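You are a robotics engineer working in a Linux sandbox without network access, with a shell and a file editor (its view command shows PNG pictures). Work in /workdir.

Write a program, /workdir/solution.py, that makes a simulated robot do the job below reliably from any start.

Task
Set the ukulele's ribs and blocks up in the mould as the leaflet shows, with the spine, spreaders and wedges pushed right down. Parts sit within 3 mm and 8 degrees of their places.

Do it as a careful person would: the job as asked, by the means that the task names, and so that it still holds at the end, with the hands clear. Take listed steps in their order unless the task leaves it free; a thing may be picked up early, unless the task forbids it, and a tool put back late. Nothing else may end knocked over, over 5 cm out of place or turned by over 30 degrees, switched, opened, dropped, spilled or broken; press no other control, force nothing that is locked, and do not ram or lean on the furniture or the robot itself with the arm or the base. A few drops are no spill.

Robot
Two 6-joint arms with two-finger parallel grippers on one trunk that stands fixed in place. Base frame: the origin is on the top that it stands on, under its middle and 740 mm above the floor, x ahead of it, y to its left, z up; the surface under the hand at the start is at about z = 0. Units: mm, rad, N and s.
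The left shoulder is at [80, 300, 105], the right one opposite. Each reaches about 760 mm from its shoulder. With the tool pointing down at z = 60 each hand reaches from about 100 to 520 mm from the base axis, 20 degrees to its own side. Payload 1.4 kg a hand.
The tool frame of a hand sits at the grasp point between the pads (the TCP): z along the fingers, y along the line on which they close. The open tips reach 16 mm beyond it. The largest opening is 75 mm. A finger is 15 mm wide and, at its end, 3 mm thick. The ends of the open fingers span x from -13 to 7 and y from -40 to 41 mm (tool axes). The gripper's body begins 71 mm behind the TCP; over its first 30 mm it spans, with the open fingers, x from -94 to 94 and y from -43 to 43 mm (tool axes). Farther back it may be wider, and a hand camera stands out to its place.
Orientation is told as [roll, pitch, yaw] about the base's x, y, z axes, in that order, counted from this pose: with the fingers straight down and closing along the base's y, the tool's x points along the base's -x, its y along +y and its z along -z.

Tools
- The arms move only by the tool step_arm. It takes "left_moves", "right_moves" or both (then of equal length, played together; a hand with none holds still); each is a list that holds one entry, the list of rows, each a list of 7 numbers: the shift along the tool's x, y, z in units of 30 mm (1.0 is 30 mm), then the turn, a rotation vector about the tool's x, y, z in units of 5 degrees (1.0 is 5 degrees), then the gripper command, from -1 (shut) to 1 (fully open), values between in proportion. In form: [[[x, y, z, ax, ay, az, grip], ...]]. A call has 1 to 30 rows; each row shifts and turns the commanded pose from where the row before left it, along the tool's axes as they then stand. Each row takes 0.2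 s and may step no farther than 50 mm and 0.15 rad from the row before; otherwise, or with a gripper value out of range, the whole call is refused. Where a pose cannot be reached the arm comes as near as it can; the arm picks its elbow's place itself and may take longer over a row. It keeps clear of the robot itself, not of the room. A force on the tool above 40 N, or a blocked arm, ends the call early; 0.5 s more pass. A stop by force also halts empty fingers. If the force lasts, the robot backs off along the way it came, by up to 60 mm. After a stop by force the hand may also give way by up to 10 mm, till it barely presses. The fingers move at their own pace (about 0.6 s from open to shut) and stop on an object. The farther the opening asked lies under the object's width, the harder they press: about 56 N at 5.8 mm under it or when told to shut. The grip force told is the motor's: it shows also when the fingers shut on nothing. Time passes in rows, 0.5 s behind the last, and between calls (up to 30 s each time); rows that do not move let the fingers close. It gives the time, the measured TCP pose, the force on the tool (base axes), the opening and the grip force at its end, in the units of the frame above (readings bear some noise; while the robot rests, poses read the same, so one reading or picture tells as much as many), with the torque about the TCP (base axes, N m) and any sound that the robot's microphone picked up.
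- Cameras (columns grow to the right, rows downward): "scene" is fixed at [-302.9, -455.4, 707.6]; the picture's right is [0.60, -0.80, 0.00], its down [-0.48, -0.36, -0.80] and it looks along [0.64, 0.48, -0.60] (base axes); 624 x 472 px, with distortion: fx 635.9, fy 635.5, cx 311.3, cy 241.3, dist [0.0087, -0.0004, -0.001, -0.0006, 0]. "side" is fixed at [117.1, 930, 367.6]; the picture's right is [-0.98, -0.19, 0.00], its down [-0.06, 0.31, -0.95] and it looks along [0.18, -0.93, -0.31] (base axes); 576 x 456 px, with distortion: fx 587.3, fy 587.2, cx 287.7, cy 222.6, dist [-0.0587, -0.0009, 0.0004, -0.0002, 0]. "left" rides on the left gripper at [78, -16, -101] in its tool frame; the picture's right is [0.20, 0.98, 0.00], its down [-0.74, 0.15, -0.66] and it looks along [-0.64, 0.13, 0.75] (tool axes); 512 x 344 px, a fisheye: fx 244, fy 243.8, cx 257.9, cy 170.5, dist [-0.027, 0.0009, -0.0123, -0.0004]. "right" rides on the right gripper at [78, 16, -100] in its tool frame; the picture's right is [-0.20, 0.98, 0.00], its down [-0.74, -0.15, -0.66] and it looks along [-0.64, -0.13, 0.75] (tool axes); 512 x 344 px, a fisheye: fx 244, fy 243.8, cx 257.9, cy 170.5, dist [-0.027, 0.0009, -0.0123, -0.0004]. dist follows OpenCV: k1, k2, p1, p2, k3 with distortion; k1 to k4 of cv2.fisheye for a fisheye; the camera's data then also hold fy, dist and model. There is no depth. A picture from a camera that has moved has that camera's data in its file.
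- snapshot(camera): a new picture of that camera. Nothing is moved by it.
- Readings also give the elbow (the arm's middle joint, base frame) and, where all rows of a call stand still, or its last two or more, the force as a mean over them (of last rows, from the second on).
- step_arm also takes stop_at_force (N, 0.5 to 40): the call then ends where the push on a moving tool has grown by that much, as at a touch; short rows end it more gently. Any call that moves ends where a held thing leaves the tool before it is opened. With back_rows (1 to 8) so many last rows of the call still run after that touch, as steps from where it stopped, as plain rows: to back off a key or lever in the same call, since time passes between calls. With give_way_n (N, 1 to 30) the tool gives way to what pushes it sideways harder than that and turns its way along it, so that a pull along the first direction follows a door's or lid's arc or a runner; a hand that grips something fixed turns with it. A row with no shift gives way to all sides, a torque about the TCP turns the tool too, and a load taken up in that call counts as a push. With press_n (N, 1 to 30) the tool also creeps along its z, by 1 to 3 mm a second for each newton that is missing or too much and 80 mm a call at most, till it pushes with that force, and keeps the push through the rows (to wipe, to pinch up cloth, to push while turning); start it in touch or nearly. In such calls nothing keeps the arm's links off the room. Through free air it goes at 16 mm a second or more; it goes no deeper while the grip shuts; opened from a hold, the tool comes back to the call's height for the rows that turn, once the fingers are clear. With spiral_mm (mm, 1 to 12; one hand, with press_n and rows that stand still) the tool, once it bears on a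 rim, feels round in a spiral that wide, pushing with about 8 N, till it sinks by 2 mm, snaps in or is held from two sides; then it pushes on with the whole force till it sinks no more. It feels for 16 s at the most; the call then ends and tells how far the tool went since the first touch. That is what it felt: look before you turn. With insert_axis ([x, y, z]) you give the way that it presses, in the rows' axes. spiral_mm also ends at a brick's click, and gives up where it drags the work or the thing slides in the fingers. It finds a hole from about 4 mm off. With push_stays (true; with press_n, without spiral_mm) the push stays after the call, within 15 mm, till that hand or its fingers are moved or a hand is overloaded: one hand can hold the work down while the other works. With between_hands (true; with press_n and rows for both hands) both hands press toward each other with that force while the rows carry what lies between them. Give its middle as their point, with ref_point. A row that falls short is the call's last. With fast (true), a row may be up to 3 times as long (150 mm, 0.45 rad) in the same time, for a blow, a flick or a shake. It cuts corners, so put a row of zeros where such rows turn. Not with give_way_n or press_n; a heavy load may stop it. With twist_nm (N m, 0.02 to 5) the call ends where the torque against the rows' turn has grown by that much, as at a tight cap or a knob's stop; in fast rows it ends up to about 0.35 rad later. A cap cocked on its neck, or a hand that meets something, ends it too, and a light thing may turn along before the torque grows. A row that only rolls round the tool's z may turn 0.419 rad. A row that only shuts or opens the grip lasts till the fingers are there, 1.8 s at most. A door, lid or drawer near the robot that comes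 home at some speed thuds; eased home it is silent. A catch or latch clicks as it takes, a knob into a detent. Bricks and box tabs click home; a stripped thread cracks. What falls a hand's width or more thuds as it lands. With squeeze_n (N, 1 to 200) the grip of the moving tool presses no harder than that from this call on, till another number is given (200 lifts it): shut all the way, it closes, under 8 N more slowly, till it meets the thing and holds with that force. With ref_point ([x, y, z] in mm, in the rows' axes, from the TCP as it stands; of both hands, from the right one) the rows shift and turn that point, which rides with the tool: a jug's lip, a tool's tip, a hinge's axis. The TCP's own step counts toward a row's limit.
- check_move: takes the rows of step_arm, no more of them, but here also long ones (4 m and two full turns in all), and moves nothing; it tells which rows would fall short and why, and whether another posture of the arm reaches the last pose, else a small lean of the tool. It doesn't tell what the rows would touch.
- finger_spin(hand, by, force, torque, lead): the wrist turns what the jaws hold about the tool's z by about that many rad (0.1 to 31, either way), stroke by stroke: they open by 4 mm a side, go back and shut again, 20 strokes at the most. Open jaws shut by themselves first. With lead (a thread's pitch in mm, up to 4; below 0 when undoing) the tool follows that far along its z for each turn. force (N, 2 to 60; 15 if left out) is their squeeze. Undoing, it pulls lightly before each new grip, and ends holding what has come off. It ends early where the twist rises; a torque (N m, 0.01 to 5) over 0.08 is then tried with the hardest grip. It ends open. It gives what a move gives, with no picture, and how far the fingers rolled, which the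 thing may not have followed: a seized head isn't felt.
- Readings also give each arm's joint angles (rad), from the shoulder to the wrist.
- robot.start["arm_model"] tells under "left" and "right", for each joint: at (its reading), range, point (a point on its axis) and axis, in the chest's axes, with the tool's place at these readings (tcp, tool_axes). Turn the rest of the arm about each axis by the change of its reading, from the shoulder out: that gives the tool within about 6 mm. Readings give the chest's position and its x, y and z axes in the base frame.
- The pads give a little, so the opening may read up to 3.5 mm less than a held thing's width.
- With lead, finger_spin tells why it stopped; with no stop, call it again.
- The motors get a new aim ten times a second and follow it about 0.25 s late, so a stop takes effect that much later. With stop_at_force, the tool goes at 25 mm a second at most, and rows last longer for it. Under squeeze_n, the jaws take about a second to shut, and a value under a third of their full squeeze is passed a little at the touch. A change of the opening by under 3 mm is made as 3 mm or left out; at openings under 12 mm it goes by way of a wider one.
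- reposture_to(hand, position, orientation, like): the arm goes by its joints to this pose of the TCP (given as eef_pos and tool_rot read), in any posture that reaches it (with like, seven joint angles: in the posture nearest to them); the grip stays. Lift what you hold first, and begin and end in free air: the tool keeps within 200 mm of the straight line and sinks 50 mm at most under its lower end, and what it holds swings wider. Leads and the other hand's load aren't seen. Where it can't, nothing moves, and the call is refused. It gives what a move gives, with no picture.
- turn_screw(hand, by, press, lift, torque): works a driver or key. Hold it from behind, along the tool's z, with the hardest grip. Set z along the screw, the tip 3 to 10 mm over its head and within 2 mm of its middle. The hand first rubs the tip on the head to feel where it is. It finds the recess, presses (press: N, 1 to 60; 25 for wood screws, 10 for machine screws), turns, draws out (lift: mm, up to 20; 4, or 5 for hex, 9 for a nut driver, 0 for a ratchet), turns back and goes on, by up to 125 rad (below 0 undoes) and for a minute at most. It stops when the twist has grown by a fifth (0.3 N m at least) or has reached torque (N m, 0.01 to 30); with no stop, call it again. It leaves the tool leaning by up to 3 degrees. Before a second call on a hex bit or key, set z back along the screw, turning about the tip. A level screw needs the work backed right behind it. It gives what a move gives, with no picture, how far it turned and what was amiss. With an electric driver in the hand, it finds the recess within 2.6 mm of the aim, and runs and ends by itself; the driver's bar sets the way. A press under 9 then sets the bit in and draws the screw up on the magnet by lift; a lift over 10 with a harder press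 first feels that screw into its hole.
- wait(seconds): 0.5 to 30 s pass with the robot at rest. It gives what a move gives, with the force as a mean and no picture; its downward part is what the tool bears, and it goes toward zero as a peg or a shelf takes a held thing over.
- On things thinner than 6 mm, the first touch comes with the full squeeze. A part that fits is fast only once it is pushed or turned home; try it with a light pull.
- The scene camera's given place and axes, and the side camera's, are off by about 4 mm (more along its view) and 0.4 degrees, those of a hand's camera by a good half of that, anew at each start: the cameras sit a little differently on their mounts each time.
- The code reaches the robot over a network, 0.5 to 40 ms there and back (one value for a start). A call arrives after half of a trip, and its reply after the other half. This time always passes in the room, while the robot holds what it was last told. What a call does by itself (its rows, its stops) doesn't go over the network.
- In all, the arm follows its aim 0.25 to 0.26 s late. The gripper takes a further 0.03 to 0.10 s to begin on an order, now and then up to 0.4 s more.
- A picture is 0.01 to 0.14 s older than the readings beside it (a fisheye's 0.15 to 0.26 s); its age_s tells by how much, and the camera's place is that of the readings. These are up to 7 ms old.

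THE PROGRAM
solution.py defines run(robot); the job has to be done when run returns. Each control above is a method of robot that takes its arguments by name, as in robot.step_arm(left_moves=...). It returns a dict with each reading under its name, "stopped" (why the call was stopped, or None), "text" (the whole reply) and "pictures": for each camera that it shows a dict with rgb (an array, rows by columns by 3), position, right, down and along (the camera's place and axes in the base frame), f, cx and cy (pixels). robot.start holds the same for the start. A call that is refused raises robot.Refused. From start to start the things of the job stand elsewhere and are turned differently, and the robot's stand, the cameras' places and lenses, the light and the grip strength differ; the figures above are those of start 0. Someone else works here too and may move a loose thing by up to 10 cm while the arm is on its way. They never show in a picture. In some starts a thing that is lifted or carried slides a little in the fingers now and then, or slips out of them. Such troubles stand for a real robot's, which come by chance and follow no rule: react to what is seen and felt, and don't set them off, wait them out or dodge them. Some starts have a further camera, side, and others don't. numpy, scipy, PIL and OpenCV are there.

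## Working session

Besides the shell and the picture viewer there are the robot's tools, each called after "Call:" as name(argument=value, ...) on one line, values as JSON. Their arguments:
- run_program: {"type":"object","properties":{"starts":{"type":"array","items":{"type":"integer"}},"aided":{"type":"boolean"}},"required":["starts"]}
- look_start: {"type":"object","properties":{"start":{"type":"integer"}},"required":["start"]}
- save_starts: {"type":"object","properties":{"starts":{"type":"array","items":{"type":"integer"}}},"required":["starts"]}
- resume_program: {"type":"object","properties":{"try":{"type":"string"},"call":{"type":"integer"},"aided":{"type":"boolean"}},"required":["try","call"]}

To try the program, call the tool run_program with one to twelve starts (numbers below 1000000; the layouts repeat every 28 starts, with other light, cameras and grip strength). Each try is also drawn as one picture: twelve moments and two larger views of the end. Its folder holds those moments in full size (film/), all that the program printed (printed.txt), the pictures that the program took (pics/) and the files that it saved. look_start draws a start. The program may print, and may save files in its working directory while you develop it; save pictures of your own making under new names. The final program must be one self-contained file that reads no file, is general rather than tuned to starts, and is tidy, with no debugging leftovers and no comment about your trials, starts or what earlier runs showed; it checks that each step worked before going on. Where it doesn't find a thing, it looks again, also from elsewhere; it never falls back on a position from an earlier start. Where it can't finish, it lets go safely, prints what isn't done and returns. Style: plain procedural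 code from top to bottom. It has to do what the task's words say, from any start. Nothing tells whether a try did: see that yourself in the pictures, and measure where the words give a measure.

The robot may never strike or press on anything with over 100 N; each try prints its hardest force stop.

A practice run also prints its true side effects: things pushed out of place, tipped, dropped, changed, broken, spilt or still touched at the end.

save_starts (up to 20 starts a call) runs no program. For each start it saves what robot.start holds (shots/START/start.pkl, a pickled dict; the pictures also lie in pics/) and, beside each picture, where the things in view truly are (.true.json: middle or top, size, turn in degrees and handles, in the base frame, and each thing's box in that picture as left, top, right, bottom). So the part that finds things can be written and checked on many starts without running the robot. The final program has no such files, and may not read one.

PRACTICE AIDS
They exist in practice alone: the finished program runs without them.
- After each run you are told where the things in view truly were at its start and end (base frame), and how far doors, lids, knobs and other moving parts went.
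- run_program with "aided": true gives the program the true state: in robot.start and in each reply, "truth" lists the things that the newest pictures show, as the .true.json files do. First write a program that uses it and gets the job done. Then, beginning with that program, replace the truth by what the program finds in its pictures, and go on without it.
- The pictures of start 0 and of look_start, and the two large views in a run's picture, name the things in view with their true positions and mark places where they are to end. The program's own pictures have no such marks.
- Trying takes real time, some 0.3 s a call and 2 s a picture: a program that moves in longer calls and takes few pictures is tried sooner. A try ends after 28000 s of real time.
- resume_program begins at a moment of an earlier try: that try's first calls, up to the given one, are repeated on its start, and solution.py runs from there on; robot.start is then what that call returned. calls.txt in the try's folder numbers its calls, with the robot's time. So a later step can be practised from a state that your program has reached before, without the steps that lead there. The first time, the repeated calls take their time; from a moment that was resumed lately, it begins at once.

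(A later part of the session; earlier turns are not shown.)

```bash
cd /workdir && cat src/60_looking.py src/65_finding.py
```

```text
# ---------------------------------------------------------------------------------------------
# Looking with the hand cameras
# ---------------------------------------------------------------------------------------------

SAFE_HEIGHT = 120.0
WORK_AREA = np.array([[-380.0, -450.0], [300.0, 450.0]])


def blockers(job, *ignored):
    return [apply(thing.pose, thing.shape.faces) for thing in job.things
            if thing.pose is not None and not any(thing is other for other in ignored)]


def robot_faces(job):
    """The arms' feet, upper arms and forearms as boxes."""
    boxes = [box_faces((-40, -40, 0), (40, 40, 120)), box_faces((-35, -35, -25), (35, 35, 290)),
             box_faces((-80, -30, -25), (20, 30, 240))]
    return [apply(arm.base @ twist(arm.errors[0]) @ link, box)
            for arm in job.arms for link, box in zip(links(arm, arm.joints), boxes)]


def assembly(job):
    return [job.mould] + [part for part in job.parts if part.seated]


def snapshot(job, camera):
    return job.robot.snapshot(camera=camera)["pictures"][camera]


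def calibrate_mount(arm, pictures):
    """Find where the camera truly sits on the hand from its pictures of the open fingers."""
    views = [new_view(picture, arm.mount) for picture in pictures]
    found = fit(views, fingers_shape(arm.opening), np.eye(4), [2.5] * 3 + [0.002] * 3, arm.mount,
                sigmas=(9, 7, 5, *NARROWING))
    if found.quality > 0.3:
        arm.mount = inverse(found.pose) @ arm.mount
    arm.eye = views[0]
    mask_gripper(arm.eye, arm.mount, 0.0)


def anchor(job, arm, view):
    """Place the view's camera. Where it shows the mould, that fixes it and teaches the arm."""
    tool = tool_pose(arm, view.joints, view.slack) @ view.trim
    view.pose = tool @ arm.mount
    if arm.held is not None:
        arm.held.pose = tool @ arm.in_hand
    spread = (3 if view.touching else 1.5) * tool_spread(arm, view.joints, view.slack)
    marks = assembly(job)
    found = fit_widely(view, joined(marks), np.eye(4), spread, tool, blockers(job, *marks))
    view.quality, view.count = found.quality, found.count
    view.fixed = found.quality > 0.5 and found.count > (60 if len(arm.sightings) > 3 else 250)
    if view.fixed:
        tool = inverse(found.pose) @ tool
    if view.fixed and not view.touching:
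        weight = np.linalg.cholesky(inverse(found.covariance + np.diag(ARM_NOISE ** 2))).T
        arm.sightings.append((view.joints, view.slack, tool, weight))
        calibrate(arm)
    view.tool, view.pose = tool, tool @ arm.mount
    if arm.held is not None:
        arm.held.pose = tool @ arm.in_hand


def look(job, arm, touching=False):
    """Take a picture with the hand. An arm that is touching something bends, and learns nothing."""
    view = new_view(snapshot(job, arm.name), None)
    view.joints, view.slack, view.trim, view.touching = arm.joints, arm.slack, arm.trim, touching
    view.robot = robot_faces(job)
    mask_gripper(view, arm.mount, arm.opening)
    anchor(job, arm, view)
    if view.fixed and not touching:
        arm.trim = inverse(tool_pose(arm, arm.joints, arm.slack)) @ view.tool
    return view


def lookouts(arm):
    """Many postures with the hand well above the parts and looking down."""
    chance = np.random.default_rng(1)
    joints = chance.uniform([-2.9, -0.9, 0.3, 0, -0.5, -2], [2.9, 1.3, 2.7, 0, 0.5, 2], (120000, 6))
    joints[:, 3] = np.pi - chance.uniform(-0.2, 0.8, len(joints)) - joints[:, 1] - joints[:, 2]
    joints = joints[(joint_room(arm, joints) > 0.08) & (body_room(arm, joints) > SURELY_FREE)]
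    height = apply(links(arm, joints)[-1], np.array([[0, 0, FINGERTIP], [100, 0, -75]]))[..., Z]
    return joints[(height.min(1) > SAFE_HEIGHT + 15) & (height[:, 0] < 300)]


def view_worth(arm, cameras, points):
    """How well each camera pose shows each point, from 0 to 1."""
    rays = points - cameras[:, None, :3, 3]
    usable = cv2.erode(arm.eye.usable, np.ones((25, 25), np.uint8))
    shown = at_pixels(usable, to_pixels(arm.eye.lens, rays @ cameras[:, :3, :3]))
    distance = norm(rays, axis=-1)
    steep = np.clip((-rays[..., Z] / distance - 0.35) / 0.3, 0, 1)
    return shown * steep * np.minimum(1, 230 / distance) ** 1.5


def look_at(job, arm, points, weights=1.0, earlier=()):
    """Look at the points from where they show best, apart from the earlier views."""
    take_turn(job, arm)
    cameras = tool_pose(arm, arm.lookouts) @ arm.mount
    near = norm(cameras[:, None, :2, 3] - points[::4, :2], axis=-1).min(1) < 300
    joints, cameras = arm.lookouts[near][:5000], cameras[near][:5000]
    worth = (view_worth(arm, cameras, points) * weights).sum(1)
    for view in earlier:
        worth *= 1 - 0.8 * np.exp(-(norm(cameras[:, :3, 3] - view.pose[:3, 3], axis=1) / 110) ** 2)
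    worth /= 1 + 0.03 * np.abs(joints - arm.joints).sum(1)
    if arm.held is None:
        arm.grip = -1.0
    in_the_way = obstacles(job, arm)
    for k in np.argsort(-worth)[:400]:
        if worth[k] > 0 and clearance(in_the_way, cameras[k] @ inverse(arm.mount), 30) >= FAR:
            travel(job, arm, joints[k])
            return look(job, arm)
    raise Setback("there is no free place to look from")


def find_mould(view):
    """The mould's pose in the base frame, as one view shows it, and how well it fits."""
    shape, area = mould_shape(), np.array([[100.0, -450.0], [600.0, 450.0]])
    best = SimpleNamespace(quality=0.0)
    for pose in search_plan([(plan_edges([view], MOULD_TOP, area), shape.top)], area[0], 5):
        for flip in (0, np.pi):
            found = fit([view], shape, pose @ spin(Z, flip), (20, 20, 10, 0.05, 0.05, 0.1))
            best = max(best, found, key=lambda result: result.quality)
    return best


def fixed_views(job):
    """Pictures of the fixed cameras, placed by the mould."""
    views = []
    for camera in job.fixed_cameras:
        picture = snapshot(job, camera)
        view = new_view(picture, job.arms[0].base @ camera_pose(picture))
        view.robot = robot_faces(job)
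        found = fit_widely(view, job.mould.shape, np.eye(4), (6, 6, 6, 0.01, 0.01, 0.01),
                           np.eye(4))
        view.pose = inverse(found.pose) @ view.pose
        views += [view] * bool(found.quality > 0.45)
    return views


def locate_mould(job):
    """Tie both arms' frames to the mould, from the fixed cameras or else from the hands."""
    def pictures():
        for camera in job.fixed_cameras:
            yield snapshot(job, camera)
        for spot in itertools.product((260, 330), (0, 150, -150)):
            arm = job.arms[spot[Y] < 0]
            take_turn(job, arm)
            swing = np.arctan2(spot[Y] - arm.foot[Y], spot[X] - arm.foot[X])
            travel(job, arm, np.array([swing, -0.25, 1.6, 1.45, 0, 0]))
            yield snapshot(job, arm.name)

    best = SimpleNamespace(quality=0.0)
    for picture in pictures():
        found = find_mould(new_view(picture, camera_pose(picture)))
        best = max(best, found, key=lambda result: result.quality)
        if best.quality > 0.6:
            break
    if best.quality < 0.4:
        raise Setback("the mould was not found")
    for arm in job.arms:
        arm.base = inverse(upright(best.pose, 0))
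    job.mould.pose = np.eye(4)
    fence = np.meshgrid(range(60, 400, 10), [-WORK_AREA_SIDE, WORK_AREA_SIDE], range(0, 300, 10))
    job.surroundings = np.stack(fence, -1).reshape(-1, 3)


def locate_leaflet(job):
    """The leaflet stands behind the mould; its place matters only as an obstacle."""
    leaflet = job.leaflet
    leaflet.pose = shift(MOULD_HALF[X] + 20)
    for view in fixed_views(job)[:1]:
        spread = (10, 30, 0.5, 0.002, 0.005, 0.03)
        found = fit_widely(view, leaflet.shape, leaflet.pose, spread, leaflet.pose,
                           blockers(job, leaflet), good=1.0)
        if found.quality > 0.45:
            leaflet.pose = found.pose


def survey(job, count, area=WORK_AREA):
    """Look over an area with both hands; count is the number of views for each."""
    xs, ys = np.meshgrid(*(np.arange(low + 60, high - 40, 45) for low, high in area.T))
    spots = level(np.column_stack([xs.ravel(), ys.ravel()]), 40)
    spots = spots[(np.abs(spots[:, :2]) > MOULD_HALF).any(1)
                  & ((spots[:, X] < MOULD_HALF[X] + 20) | (np.abs(spots[:, Y]) > LEAFLET[0] / 2))]
    need, views = np.ones(len(spots)), []
    for arm in sorted(job.arms, key=lambda arm: arm.parked):
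        own = []
        while len(arm.sightings) < 4:
            if len(own) == 9:
                raise Setback(f"the {arm.name} hand's camera cannot make out the mould")
            own.append(look_at(job, arm, job.mould.shape.points[::20], earlier=own))
        mine, theirs = (norm(spots - apply(a.base, a.foot[None]), axis=1)
                        for a in (arm, other_arm(job, arm)))
        nearer = np.clip(0.5 + (theirs - mine) / 200, 0, 1)
        for k in range(len(own) + count):
            if k == len(own):
                own.append(look_at(job, arm, spots, need * nearer, own))
            need *= 1 - 0.7 * view_worth(arm, own[k].pose[None], spots)[0]
        for view in own:
            if not view.fixed:
                anchor(job, arm, view)
        views += own
    return views


def new_job(robot):
    start = robot.start
    job = SimpleNamespace(robot=robot, reply=start, surroundings=np.zeros((0, 3)),
                          chance=np.random.default_rng(0),
                          arms=[new_arm(start, name) for name in ("left", "right")])
    job.fixed_cameras = [camera for camera in ("scene", "side") if camera in start["pictures"]]
    job.mould = SimpleNamespace(name="mould", shape=mould_shape(), pose=None)
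    job.leaflet = SimpleNamespace(name="leaflet", shape=leaflet_shape(), pose=None)
    job.parts = list_parts()
    job.holders = [SimpleNamespace(name="wedge holder", kind="holder", shape=block_shape(*HOLDER),
                                   pose=None, last_place=None, seated=False) for _ in range(2)]
    job.things = [job.mould, job.leaflet, *job.parts, *job.holders]
    return job


def set_out(job):
    """Raise and park both arms, and learn where the cameras and the mould are."""
    for arm in job.arms:
        follow(job, arm, joint_line(arm, arm.joints, arm.joints - [0, 0.25, 0, 0, 0, 0], 20.0))
        follow(job, arm, joint_line(arm, arm.joints, np.append(arm.joints[0], PARKED[1:]), 24.0))
        calibrate_mount(arm, [job.robot.start["pictures"][arm.name], snapshot(job, arm.name)])
        arm.lookouts = lookouts(arm)
        park(job, arm)
    locate_mould(job)
    locate_leaflet(job)
# ---------------------------------------------------------------------------------------------
# Finding the parts
# ---------------------------------------------------------------------------------------------

ON_TABLE = np.array([4.0, 4.0, 0.4, 0.004, 0.004, 0.08])
IN_HOLDER = np.array([1.5, 1.5, 0.5, 0.02, 0.02, 0.06])
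NEAR_LAST_SEEN = np.array([3.0, 3.0, 1.0, 0.006, 0.006, 0.04])
VIEW_DOUBT = np.array([1.5, 1.5, 1.0, 0.005, 0.005, 0.01])
LEAST_LIKENESS = 0.36
COARSE = (4.0, 3.0, 2.0, 1.5, 1.5)
HALF_TURN = spin(Z, np.pi)


def new_part(name, kind, shape, place, crosswise=False):
    goal = shift(*place) @ spin(Z, np.pi / 2 * crosswise)
    return SimpleNamespace(name=name, kind=kind, shape=shape, goal=goal, pose=None, seated=False,
                           last_place=None, likeness=0.0, reversible=kind not in ("rib", "spine"))


def list_parts():
    """The parts in the leaflet's order."""
    parts = [new_part(f"{name} rib", "rib", rib_shape(side), (0, side * RIB_MIDDLE, MOULD_FLOOR))
             for name, side in (("left", 1), ("right", -1))]
    parts += [new_part(f"{name} block", "block", block_shape(width, thickness, BLOCK_HEIGHT),
                       (x, 0, GROOVE_FLOOR), True)
              for name, width, thickness, x in (("neck", 38, 17.6, 106), ("tail", 30, 16, -107))]
    parts += [new_part("spine", "spine", spine_shape(), (SPINE_MIDDLE, 0, GROOVE_FLOOR))]
    parts += [new_part(f"{name} spreader", "spreader", spreader_shape(length),
                       (SPINE_MIDDLE + x, 0, MOULD_FLOOR), True)
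              for name, length, x in zip(("long", "short", "medium"), (151.5, 98, 115.4),
                                         SPINE_NOTCHES)]
    parts += [new_part(f"{name} wedge", "wedge", wedge_shape(), (x, 0, GROOVE_FLOOR))
              for name, x in (("neck", 91.0), ("tail", -92.7))]
    return parts


def best_views(views, place, count):
    """The nearest views that have this place in the picture."""
    showing = [view for view in views if at_pixels(view.usable, project(view, place))]
    return sorted(showing, key=lambda view: norm(view.pose[:3, 3] - place))[:count]


def overlaps(job, thing, pose):
    """Whether the thing, at this pose, would stand in something that is known."""
    points = apply(pose, thing.shape.skin[::5])
    return any((other.shape.tree.query(apply(inverse(other.pose), points),
                                       distance_upper_bound=3)[0] < 3).mean() > 0.2
               for other in job.things if other.pose is not None and other is not thing)


def likeness(views, shape, pose, hiding):
    """How well the shape's edges of every direction lie on edges, from 0 to 1."""
    found, count = np.zeros((2, 3))
    for view in views:
        near = fit([view], shape, pose, VIEW_DOUBT, blockers=hiding, sigmas=(2.0, 1.5, 1.0)).pose
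        index = visible_edges(view, shape, near, hiding)
        if len(index):
            weights, share = match_edges(view, shape, near, index, 0.8)[3:]
            axis = np.abs(shape.tangents[index]).argmax(1)
            found += np.bincount(axis, weights * share, 3)
            count += np.bincount(axis, share, 3)
    return np.prod((found + 1) / (count + 6)) ** (1 / 3)


def suggestions(job, things, views, area, count):
    """Poses for the things that the edges at their tops and at their feet suggest."""
    known = blockers(job) if len(views) > 1 else ()
    maps = functools.lru_cache(None)(lambda z: plan_edges(views, z, area, known))
    for thing in things:
        top = thing.shape.top
        for pose in search_plan([(maps(top[0][0][Z]), top), (maps(0), top)], area[0], count):
            if not overlaps(job, thing, pose):
                yield thing, pose
                if thing.kind == "spine":
                    yield thing, pose @ HALF_TURN


def rate(job, thing, pose, views):
    """Fit a thing that may stand about here; give its likeness, the thing and its pose."""
    shown, hiding = best_views(views, pose[:3, 3] + [0, 0, 30], 5), blockers(job, thing)
    found = fit(shown, thing.shape, pose, ON_TABLE, blockers=hiding, sigmas=COARSE)
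    score = likeness(shown, thing.shape, found.pose, hiding) if found.quality > 0.25 else 0.0
    return score, thing, found.pose


def look_alikes(job, thing, pose):
    """The blocks or spreaders of other lengths, each laid flush with either end of this one."""
    for other in job.parts if thing.kind in ("block", "spreader") else ():
        if other.kind == thing.kind and other is not thing and not other.seated:
            longer = np.ptp(other.shape.points[:, X]) - np.ptp(thing.shape.points[:, X])
            yield from ((other, pose @ shift(end * longer / 2)) for end in (-1, 1))


def accept_clearest(job, suggested, views):
    """Give their poses to the things that fit the views best."""
    fits = sorted((rate(job, *pair, views) for pair in suggested), key=lambda found: -found[0])
    for score, thing, pose in fits:
        if score < max(0.8 * fits[0][0], LEAST_LIKENESS):
            break
        if thing.pose is None and not overlaps(job, thing, pose):
            rivals = [rate(job, *pair, views) for pair in look_alikes(job, thing, pose)]
            score, thing, pose = max([(score, thing, pose), *rivals], key=lambda found: found[0])
            if thing.pose is None or score > thing.likeness:
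                thing.pose, thing.likeness = pose, score


def unplaced(things):
    return [thing for thing in things if thing.pose is None]


def find_things(job, things, views, area):
    """Search all the views together for the things, then each by itself for the rest."""
    for groups, count in (([views], 8), ([[view] for view in views], 3)):
        while missing := unplaced(things):
            accept_clearest(job, [pair for group in groups
                                  for pair in suggestions(job, missing, group, area, count)], views)
            if len(unplaced(things)) == len(missing):
                break


def find_wedges(job, views):
    """A holder may have a wedge standing in it, either way round."""
    for holder, wedge in itertools.product(job.holders, job.parts):
        if wedge.kind == "wedge" and wedge.pose is None and holder.pose is not None:
            poses = [holder.pose @ shift(z=HOLDER_FLOOR) @ spin(Z, yaw) for yaw in (0, np.pi / 2)]
            shown = best_views(views, holder.pose[:3, 3] + [0, 0, 70], 5)
            fits = [fit(shown, wedge.shape, pose, IN_HOLDER, blockers=blockers(job))
                    for pose in poses]
            best = max(fits, key=lambda found: found.quality)
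            taken = any(part.pose is not None and norm((part.pose - best.pose)[:3, 3]) < 15
                        for part in job.parts)
            if best.quality > 0.3 and not taken:
                wedge.pose = best.pose


def find_missing(job, views, area=WORK_AREA):
    missing = [thing for thing in unplaced(job.parts + job.holders) if thing.kind != "wedge"]
    find_things(job, missing, views, area)
    find_wedges(job, views)


def look_around(job, place, count):
    """Views of the table round a place, by the nearer hand."""
    arm = min(job.arms, key=lambda arm: norm(apply(arm.base, arm.foot[None]) - place))
    spots = level(place[:2] + list(itertools.product(range(-100, 101, 25), repeat=2)), 30)
    need, views = np.exp(-(norm(spots[:, :2] - place[:2], axis=1) / 120) ** 2), []
    for _ in range(count):
        views.append(look_at(job, arm, spots, need, views))
        need *= 1 - 0.5 * view_worth(arm, views[-1].pose[None], spots)[0]
    return views


def lose(thing):
    thing.last_place, thing.pose, thing.seated = thing.pose[:3, 3], None, False


def find_again(job, thing):
    """Search for a thing round the place where it last was, and then everywhere."""
    place = thing.last_place
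    if place is not None:
        area = np.array([place[:2] - 200, place[:2] + 200])
        find_missing(job, look_around(job, place, 4), area)
    if thing.pose is None:
        views = survey(job, 6)
        for part in job.parts:
            if part.kind == thing.kind and part.pose is not None and not part.seated:
                lose(part)
        find_missing(job, views)
    if thing.pose is None:
        raise Setback(f"the {thing.name} was not found")


def check_places(job, view):
    """Make sure that the loose things in this view still stand where they stood."""
    moved = []
    for thing in job.parts + job.holders:
        if thing.pose is not None and not thing.seated:
            found = fit_widely(view, thing.shape, thing.pose, NEAR_LAST_SEEN, thing.pose,
                               blockers(job, thing), 0.3)
            if found.count > 60 and found.quality < 0.3:
                moved.append(thing)
    for thing in moved:
        lose(thing)
    if moved:
        find_again(job, moved[0])
        raise Setback(f"the {moved[0].name} was not where it had been")
```

```bash
cd /workdir && cat src/70_planning.py src/75_handling.py src/80_seating.py src/90_job.py
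```

```text
# ---------------------------------------------------------------------------------------------
# Choosing a hand and a grip
# ---------------------------------------------------------------------------------------------

STANDOFF = 45.0
TILTS = np.radians([0, 8, -8, 16, -16, 24, -24, 32, -32, 40, -40])
LEAST_ROOM = 2.0
PAD = 7.0
AWKWARD = 6.0


def handles(part):
    """Where the part can be taken: a frame on its top with y across it, the width there, the
    depths to which the fingertips may reach, and a cost."""
    length, thickness, height = np.ptp(part.shape.points, axis=0)
    if part.kind == "rib":
        line = rib_line(np.sign(part.goal[Y, 3]), RIB_THICKNESS / 2)
        for k in range(30, 45):
            heading = np.arctan2(*(line[k + 1] - line[k - 1])[::-1])
            yield (shift(*line[k], height) @ spin(Z, heading), RIB_THICKNESS, (14, 12),
                   0.15 * abs(k - 38))
    elif part.kind in ("block", "wedge"):
        across_mould = part.kind == "block"
        for turned, width in ((True, length), (False, thickness)):
            for x in (0, -3, 3):
                yield (shift(z=height) @ spin(Z, turned * np.pi / 2) @ shift(x), width,
                       (34, 28, 22, 16, 11), 3 * (turned != across_mould) + 0.1 * abs(x))
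    else:
        for x in (0, -12, 12, -23, 23, -30, 30) if part.kind == "spreader" else (-4, -12, -20, -30):
            yield shift(x, 0, height), thickness, (26, 22, 18, 14, 11), 0.04 * abs(x)


def grips(part):
    """The tool's poses in the part's frame, with their widths and costs."""
    options = [(top @ turn @ DOWN @ shift(z=depth - PAD) @ spin(Y, tilt) @ shift(z=PAD - FINGERTIP),
                width, cost + 4 * tilt ** 2 + 25 / depth)
               for top, width, depths, cost in handles(part)
               for turn in (np.eye(4), HALF_TURN) for tilt in TILTS for depth in depths]
    return [np.array(column) for column in zip(*options)]


def awkwardness(arm, tools, rise):
    """A cost for working at these tool poses and up to rise above; infinite if out of reach."""
    joints = joints_for(arm, np.stack([tools, shift(z=rise) @ tools]))
    room = joint_room(arm, joints).min(0)
    stretch = np.nan_to_num(joints[..., 2]).min(0)
    from_body = body_room(arm, joints).min(0)
    cost = (10 * np.maximum(0, 0.15 - room) + 3 * np.maximum(0, 0.8 - stretch)
            + 0.08 * np.maximum(0, SURELY_FREE - from_body))
    return np.where((room > 0.04) & (from_body > -10), cost, np.inf)


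def room_above(points, tool, opening, rise):
    """The hand's least clearance on its way straight down to the tool pose."""
    return min(clearance(points, shift(z=z) @ tool, opening, enough=8.0)
               for z in (0, 6, 14, rise / 2, rise))


def tightness(room):
    return np.inf if room < LEAST_ROOM else 0.06 * max(0, 6 - room) ** 2


def rise_to_clear(job, part, pose):
    """How far the part has to be above this pose to be clear of the mould and all in it."""
    outline = cKDTree(apply(pose, part.shape.points)[:, :2])
    around = np.vstack([apply(thing.pose, thing.shape.skin) for thing in assembly(job)])
    near = outline.query(around[:, :2], distance_upper_bound=15)[0] < 15
    return max(STANDOFF, around[near, Z].max(initial=0) + 10 - pose[Z, 3])


def plan_carry(job, part, source, targets):
    """The cheapest way for one hand to take the part at source and set it down at a target."""
    holds, widths, costs = grips(part)
    lift, rise = (rise_to_clear(job, part, pose) for pose in (source, targets[0]))
    options = []
    for arm in job.arms:
        taking = costs + awkwardness(arm, source @ holds, lift)
        for target in targets:
            total = taking + awkwardness(arm, target @ holds, rise)
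            options += [(total[k], arm, target, k) for k in np.flatnonzero(np.isfinite(total))]
    points = {arm.name: obstacles(job, arm, [part]) for arm in job.arms}
    best, least = None, np.inf
    for cost, arm, target, k in sorted(options, key=lambda option: option[0]):
        if cost >= least:
            break
        hold, width, near = holds[k], widths[k], points[arm.name]
        cost += tightness(room_above(near, target @ hold, width + 8, rise))
        if cost >= least:
            continue
        cost, gap = min((cost + tightness(room_above(near, source @ hold, width + gap, lift))
                         + 0.05 * (20 - gap), gap) for gap in (20, 14, 9))
        if cost < least and all(robot_allows(job, arm, shift(z=[z, z / 2, 0]) @ pose @ hold)
                                for pose, z in ((source, lift), (target, rise))):
            best, least = SimpleNamespace(arm=arm, hold=hold, width=width, source=source,
                                          target=target, opening=width + gap, cost=cost), cost
    return best


def goal_poses(part):
    return [part.goal, part.goal @ HALF_TURN][:1 + part.reversible]


def free_spots(job, part):
    """Poses in which the part could stand on the table, well clear of all else."""
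    x, y, yaw = job.chance.uniform([-280, -290, -np.pi], [130, 290, np.pi], (3000, 3)).T
    spots = (shift(x, y) @ spin(Z, yaw))[x > job.arms[0].base[X, 3] + 130]
    points = np.vstack([obstacles(job, arm, [part]) for arm in job.arms])
    standing = cKDTree(points[points[:, Z] < ABOVE_PARTS, :2])
    outlines = apply(spots, part.shape.points[::12])[..., :2]
    return spots[standing.query(outlines, distance_upper_bound=25)[0].min(1) > 25][:250]


def resting_place(job, arm):
    """A free spot at which the hand can stand up what it holds."""
    spots, hold = free_spots(job, arm.held), inverse(arm.in_hand)
    costs = awkwardness(arm, spots @ hold, STANDOFF)
    points = obstacles(job, arm)
    for spot in spots[np.argsort(costs)[:np.isfinite(costs).sum()]]:
        if (room_above(points, spot @ hold, arm.opening + 9, STANDOFF) > 6
                and robot_allows(job, arm, shift(z=[STANDOFF, 0]) @ spot @ hold)):
            return spot
    raise Setback("there is no free place to put it down")


def stopovers(job, part):
    """Free spots, the likeliest to suit both a first and a second carry first."""
    spots = free_spots(job, part)
    holds, _, costs = (column[::3] for column in grips(part))
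    first, second = np.full((2, len(spots)), np.inf)
    for arm in job.arms:
        there = costs + awkwardness(arm, spots[:, None] @ holds, STANDOFF)
        first = np.minimum(first, (there + awkwardness(arm, part.pose @ holds, STANDOFF)).min(1))
        for goal in goal_poses(part):
            second = np.minimum(second, (there + awkwardness(arm, goal @ holds, 70.0)).min(1))
    return spots[np.argsort(first + second)]


def plan_move(job, part):
    """Plan the part's next carry: to its goal or, where no one grip suits both ends of the
    way, to a place on the table."""
    best = plan_carry(job, part, part.pose, goal_poses(part))
    least = np.inf if best is None else best.cost
    for spot in stopovers(job, part)[:12] if least > AWKWARD and part.kind != "wedge" else ():
        second = plan_carry(job, part, spot, goal_poses(part))
        first = second and plan_carry(job, part, part.pose, [spot])
        if first and first.cost + second.cost + 1 < least:
            best, least = first, first.cost + second.cost + 1
            if least < 8:
                break
    if best is None:
        raise Setback("no hand can take it and reach its place")
    return best
# ---------------------------------------------------------------------------------------------
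# Taking, carrying and letting go
# ---------------------------------------------------------------------------------------------

FRESH_GRIP = np.array([2.0, 0.4, 0.8, 0.006, 0.005, 0.04])
FIRM_GRIP = np.array([0.3, 0.2, 0.3, 0.002, 0.002, 0.003])
SLIPPED_GRIP = np.array([4.0, 0.4, 5.0, 0.008, 0.08, 0.02])
JUST_LET_GO = np.array([2.0, 2.0, 2.0, 0.02, 0.02, 0.02])
PAD_GIVE = 0.9


def set_fingers(job, arm, opening):
    arm.grip = grip_value(opening)
    send(job, arm, [present_command(arm)] * 3)


def rise_by(job, arm, height):
    glide(job, arm, shift(z=height) @ where_is(arm), 6.0)


def approach(job, part, plan):
    """Bring the open fingers round the part, looking on the way."""
    arm = plan.arm
    take_turn(job, arm)
    arm.grip = grip_value(plan.opening)
    above = joints_for(arm, shift(z=rise_to_clear(job, part, part.pose)) @ part.pose @ plan.hold)
    for joints in (raised(arm, above), above):
        if np.abs(joints - arm.joints).max() > 0.05:
            travel(job, arm, joints)
            check_places(job, look(job, arm))
    glide(job, arm, shift(z=STANDOFF - 15) @ part.pose @ plan.hold)
    found = fit_widely(look(job, arm), part.shape, part.pose, NEAR_LAST_SEEN, part.pose,
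                       blockers(job, part))
    if found.quality < 0.3:
        lose(part)
        raise Setback("it is not under the hand")
    part.pose = found.pose
    if room_above(obstacles(job, arm, [part]), part.pose @ plan.hold, plan.opening, 20) < 0:
        raise Setback("there is no room for the fingers")
    glide(job, arm, shift(z=STANDOFF - 22) @ part.pose @ plan.hold, 4.0)
    glide(job, arm, part.pose @ plan.hold, 4.0)
    if norm((where_is(arm) - part.pose @ plan.hold)[:3, 3]) > 7:
        raise Setback("the fingers did not get round it")


def take(job, part, plan):
    """Grip the part, measure how it lies in the hand while it still stands, and lift it."""
    arm = plan.arm
    approach(job, part, plan)
    set_fingers(job, arm, 0.0)
    if not -2.0 + (part.kind == "wedge") < plan.width - PAD_GIVE - arm.opening < 1.3:
        crosswise = part.kind == "wedge" and min(WEDGE) - 3 < arm.opening < max(WEDGE)
        set_fingers(job, arm, plan.opening)
        if crosswise:
            part.pose = part.pose @ spin(Z, np.pi / 2)
        else:
            lose(part)
        raise Setback("the fingers did not close on it as they should")
    off = untwist(inverse(part.pose @ plan.hold) @ where_is(arm)) * [1, 0, 1, 0, 1, 0]
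    arm.held, arm.in_hand = part, inverse(plan.hold @ twist(off))
    view = look(job, arm, touching=True)
    found = fit_widely(view, part.shape, part.pose, FRESH_GRIP, view.tool, blockers(job, part))
    part.pose, arm.in_hand = found.pose, inverse(view.tool) @ found.pose
    rise_by(job, arm, rise_to_clear(job, part, part.pose))
    watch(job, arm)


def watch(job, arm, touching=False):
    """Look where the held part is, and notice if it has slid in the fingers."""
    part, view = arm.held, look(job, arm, touching)
    if arm.opening < 0.4:
        raise Setback("it has slipped out of the fingers")
    hiding = blockers(job, part)
    firm = fit([view], part.shape, part.pose, FIRM_GRIP, view.tool, hiding, (1.0, 0.8))
    slid = fit_widely(view, part.shape, part.pose, SLIPPED_GRIP, view.tool, hiding, 0.45)
    if slid.count > 30 and slid.quality > max(firm.quality + 0.1, 0.4):
        part.pose, arm.in_hand = slid.pose, inverse(view.tool) @ slid.pose


def bring_to(job, arm, pose):
    """Move the held part straight to a pose."""
    glide(job, arm, pose @ inverse(arm.in_hand), 4.0)


def displacement(pose, goal, point):
    """The shift and turn, in the mould's axes, of the point of a part that goal puts at point."""
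    return untwist(shift(*-point) @ pose @ inverse(goal) @ shift(*point))


def steer(job, arm, pose, point, tolerance):
    """Bring the held part to a pose, until the camera shows this point of it in its place."""
    for _ in range(4):
        bring_to(job, arm, pose)
        watch(job, arm)
        off = displacement(arm.held.pose, pose, point)
        if np.abs(off[:2]).max() < tolerance and abs(off[Z]) < 3:
            break


def push(job, arm, start, end, force, point):
    """Lead the held part from one pose to another while it pushes at a point with a force."""
    poses = np.vstack([[start] * 3, between(start, end, 3.0)])
    path = joints_for(arm, poses @ inverse(arm.trim @ arm.in_hand))
    follow(job, arm, path, deflection(arm, path[-1], force, point))
    arm.held.pose = where_is(arm) @ arm.in_hand


def carry_over(job, arm, target):
    part = arm.held
    hover = shift(z=rise_to_clear(job, part, target)) @ target
    travel(job, arm, joints_for(arm, hover @ inverse(arm.in_hand)))
    watch(job, arm)


def let_go(job, arm):
    """Open the fingers and draw them up; give the part's pose as it then shows."""
    part = arm.held
    set_fingers(job, arm, arm.opening + 9)
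    arm.held = None
    rise_by(job, arm, STANDOFF)
    return fit_widely(look(job, arm), part.shape, part.pose, JUST_LET_GO, part.pose,
                      blockers(job, part))


def put_down(job, arm, spot):
    """Stand the held part on the table."""
    part = arm.held
    carry_over(job, arm, spot)
    steer(job, arm, shift(z=8) @ spot, spot[:3, 3], 3.0)
    push(job, arm, shift(z=8) @ spot, shift(z=-1) @ spot, (0, 0, -2), spot[:3, 3])
    part.pose = upright(part.pose, spot[Z, 3])
    found = let_go(job, arm)
    part.pose = upright(found.pose, spot[Z, 3])
    if found.quality < 0.3:
        lose(part)
# ---------------------------------------------------------------------------------------------
# Seating a part
#
# The fits are closer than the arm can aim. So a part meets a narrow opening leaning and a little
# aside, dips its lowest corner in, is pushed sideways against the walls, and is then set upright.
# ---------------------------------------------------------------------------------------------

RIB_TOP = MOULD_FLOOR + RIB_HEIGHT
SPINE_TOP = GROOVE_FLOOR + SPINE[Z]
PLACE_TOLERANCE = np.array([2.9, 2.9, 2.3, 0.1, 0.1, 0.1])
PRESS = 12.0


def new_gate(rim, corner, aside=(0, 0), lean=(0, 0), pushes=(), tolerance=1.0, feeler=None):
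    """A rim that the part's corner has to pass: how far aside and with what roll and pitch it
    comes, the forces (each with its point) that it is then pushed with, and one that keeps it
    against a wall on the way down."""
    return SimpleNamespace(rise=rim - corner[Z], corner=np.array(corner), aside=np.array(aside),
                           lean=np.radians(lean), pushes=pushes, tolerance=tolerance,
                           feeler=feeler)


def gates(job, part):
    """The rims that the part meets on its way down, from the top."""
    x, y, z = middle = part.goal[:3, 3]
    length, thickness, _ = np.ptp(part.shape.points, axis=0)
    if part.kind == "rib":
        side = np.sign(y)
        tail, waist = (-length / 2, 30 * side, z), (0, 30 * side, MOULD_TOP)
        if len(assembly(job)) == 1:
            return [new_gate(MOULD_TOP, tail, (1.5, -3 * side), (0, -2), [((-2, 0), waist)])]
        return [new_gate(RIB_TOP, tail, (1.5, 3.5 * side), (0, -2), tolerance=1.5),
                new_gate(MOULD_TOP, tail, (1.5, 0.3 * side), (0, -2), [((-2, -side), waist)])]
    if part.kind == "block":
        out = np.sign(x)
        corner = (x - out * thickness / 2, -length / 2, z)
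        return [new_gate(RIB_TOP, corner, (-5 * out, 2), (3, -6 * out), tolerance=2.5),
                new_gate(MOULD_FLOOR, corner, (-0.5 * out, 2.5), (3, -6 * out),
                         [((-2.5 * out, -2.5), corner)], 1.3, (1.2 * out, 0, -1.5))]
    if part.kind == "spine":
        edge = -thickness / 2
        return [new_gate(MOULD_FLOOR, (x - length / 2, edge, z), (2.5, 2.5), (7, -0.5),
                         [((0, -2), (-40, edge, z)), ((-3, -3), (0, edge, z))], 1.2)]
    if part.kind == "spreader":
        corner = (x - thickness / 2, 0, z + SPREADER_NOTCH[1])
        return [new_gate(RIB_TOP, middle, tolerance=1.5),
                new_gate(SPINE_TOP, middle, tolerance=0.8),
                new_gate(SPINE_TOP, corner, (1.8, 0), (0, -7), [((-2, 0), corner)])]
    corner = (x, -thickness / 2, z)
    return [new_gate(GROOVE_FLOOR + BLOCK_HEIGHT, middle, (-4 * np.sign(x), 0), tolerance=2.5),
            new_gate(SPINE_TOP, corner, (0, 2), (6, 0), tolerance=1.3),
            new_gate(MOULD_FLOOR, corner, (0, 2.2), (11, 0), [((0, -3), corner)], 1.5)]


def leaning(goal, gate, aside, rise):
    turn = spin(X, gate.lean[0]) @ spin(Y, gate.lean[1])
    return shift(*aside, rise) @ shift(*gate.corner) @ turn @ shift(*-gate.corner) @ goal


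def pass_gate(job, arm, goal, gate, aside):
    """Try once to take the held part past a rim; say whether it went."""
    def corner_rise():
        watch(job, arm, touching=True)
        return displacement(arm.held.pose, goal, gate.corner)[Z]

    low = max(gate.rise - 6, 0.0)
    above, below = (leaning(goal, gate, aside, rise) for rise in (gate.rise + 3.5, low))
    steer(job, arm, above, gate.corner + [*aside, gate.rise], gate.tolerance)
    if gate.feeler:
        push(job, arm, above, below, gate.feeler, gate.corner)
    else:
        bring_to(job, arm, below)
    rise = corner_rise()
    if gate.pushes:
        if rise > gate.rise - 0.5:
            push(job, arm, below, below, (0, 0, -2), gate.corner)
            rise = corner_rise()
        eased, dipped = (leaning(goal, gate, (0, 0), z) for z in (max(rise - 1, low), low))
        for force, point in gate.pushes:
            push(job, arm, eased, eased, (*force, -0.7), point)
        push(job, arm, eased, dipped, (*force, -1.5), point)
        push(job, arm, dipped, shift(z=low) @ goal, (*np.multiply(force, 0.7), -3), point)
        rise = corner_rise()
    off = displacement(arm.held.pose, goal, goal[:3, 3])
    return rise < gate.rise - 2 and (not gate.pushes
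                                     or (np.abs(off[:2]).max() < 3.5 and off[Z] < low + 3))


def in_place(pose, goal):
    return (np.abs(displacement(pose, goal, goal[:3, 3])) < PLACE_TOLERANCE).all()


def seat(job, arm, goal):
    """Take the held part down past each rim, and press it home."""
    part, middle = arm.held, goal[:3, 3]
    for gate in gates(job, part):
        for attempt in range(6):
            aside = gate.aside + job.chance.uniform(-1, 1, 2) * min(0.4 * attempt, 1.5)
            if pass_gate(job, arm, goal, gate, aside):
                break
            rise = displacement(part.pose, goal, gate.corner)[Z]
            rise_by(job, arm, max(gate.rise + 7 - rise, 4))
        else:
            raise Setback("it does not go into its place")
    push(job, arm, shift(z=part.pose[Z, 3] - middle[Z]) @ goal, goal, (0, 0, -3), middle)
    outward = 5 * np.sign(middle[Y])
    for press in (PRESS, 2 * PRESS):
        push(job, arm, goal, goal, (0, outward, -press / (1 + abs(outward) / 2)), middle)
        push(job, arm, goal, goal, (0, 0, -1), middle)
        watch(job, arm, touching=True)
        if in_place(part.pose, goal):
            return
    if not in_place(shift(z=-4) @ part.pose, goal):
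        raise Setback("it does not go right down")


def check_seated(job, arm, part, goal, found):
    """Confirm, from other places if need be, that the part stayed where it was set."""
    views = []
    while not (found.quality > 0.35 and in_place(found.pose, goal)):
        if len(views) == 2:
            part.pose = found.pose
            if found.quality < 0.3:
                lose(part)
            raise Setback("it did not stay in its place")
        views.append(look_at(job, arm, apply(goal, part.shape.points[::10]), earlier=views))
        found = max((fit(views, part.shape, pose, JUST_LET_GO, blockers=blockers(job, part))
                     for pose in (goal, part.pose)), key=lambda result: result.quality)
    part.pose, part.seated = upright(found.pose, goal[Z, 3]), True
# ---------------------------------------------------------------------------------------------
# The job
# ---------------------------------------------------------------------------------------------

ATTEMPTS = 7


def recover(job, plan):
    """Get the hand clear after a setback, and put back what it still holds."""
    arm, part = plan.arm, plan.arm.held
    if part is not None:
        part.pose = where_is(arm) @ arm.in_hand
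        if arm.opening < 0.4:
            arm.held = None
            lose(part)
    if arm.held is not None:
        rise_by(job, arm, max(rise_to_clear(job, part, part.pose) - STANDOFF / 2, 10))
        if part.kind != "wedge":
            put_down(job, arm, resting_place(job, arm))
    elif where_is(arm)[Z, 3] < ABOVE_PARTS + FINGERTIP:
        rise_by(job, arm, 30)


def install(job, part):
    """Bring one part to its place, by way of the table if need be."""
    plan = None
    for _ in range(ATTEMPTS):
        try:
            if plan is None or plan.arm.held is None:
                if part.pose is None:
                    find_again(job, part)
                plan = plan_move(job, part)
                take(job, part, plan)
            if plan.target[Z, 3] < GROOVE_FLOOR / 2:
                put_down(job, plan.arm, plan.target)
                continue
            carry_over(job, plan.arm, plan.target)
            seat(job, plan.arm, plan.target)
            check_seated(job, plan.arm, part, plan.target, let_go(job, plan.arm))
            return
        except Setback as setback:
            print(f"Trouble with the {part.name}: {setback}.")
            if plan is not None:
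                with contextlib.suppress(Setback):
                    recover(job, plan)
    raise Setback(f"the {part.name} could not be set in its place")


def withdraw(job):
    """Set down whatever is still held, and park both hands."""
    for arm in sorted(job.arms, key=lambda arm: arm.parked):
        with contextlib.suppress(Setback):
            if arm.held is not None:
                put_down(job, arm, resting_place(job, arm))
            park(job, arm)


def run(robot):
    job = new_job(robot)
    try:
        set_out(job)
        find_missing(job, survey(job, 5))
        for part in job.parts:
            install(job, part)
    except Setback as setback:
        print(f"Stopping: {setback}.")
    withdraw(job)
    undone = [part.name for part in job.parts if not part.seated]
    print("Not done: " + ", ".join(undone) if undone else "All parts are in their places.")
```

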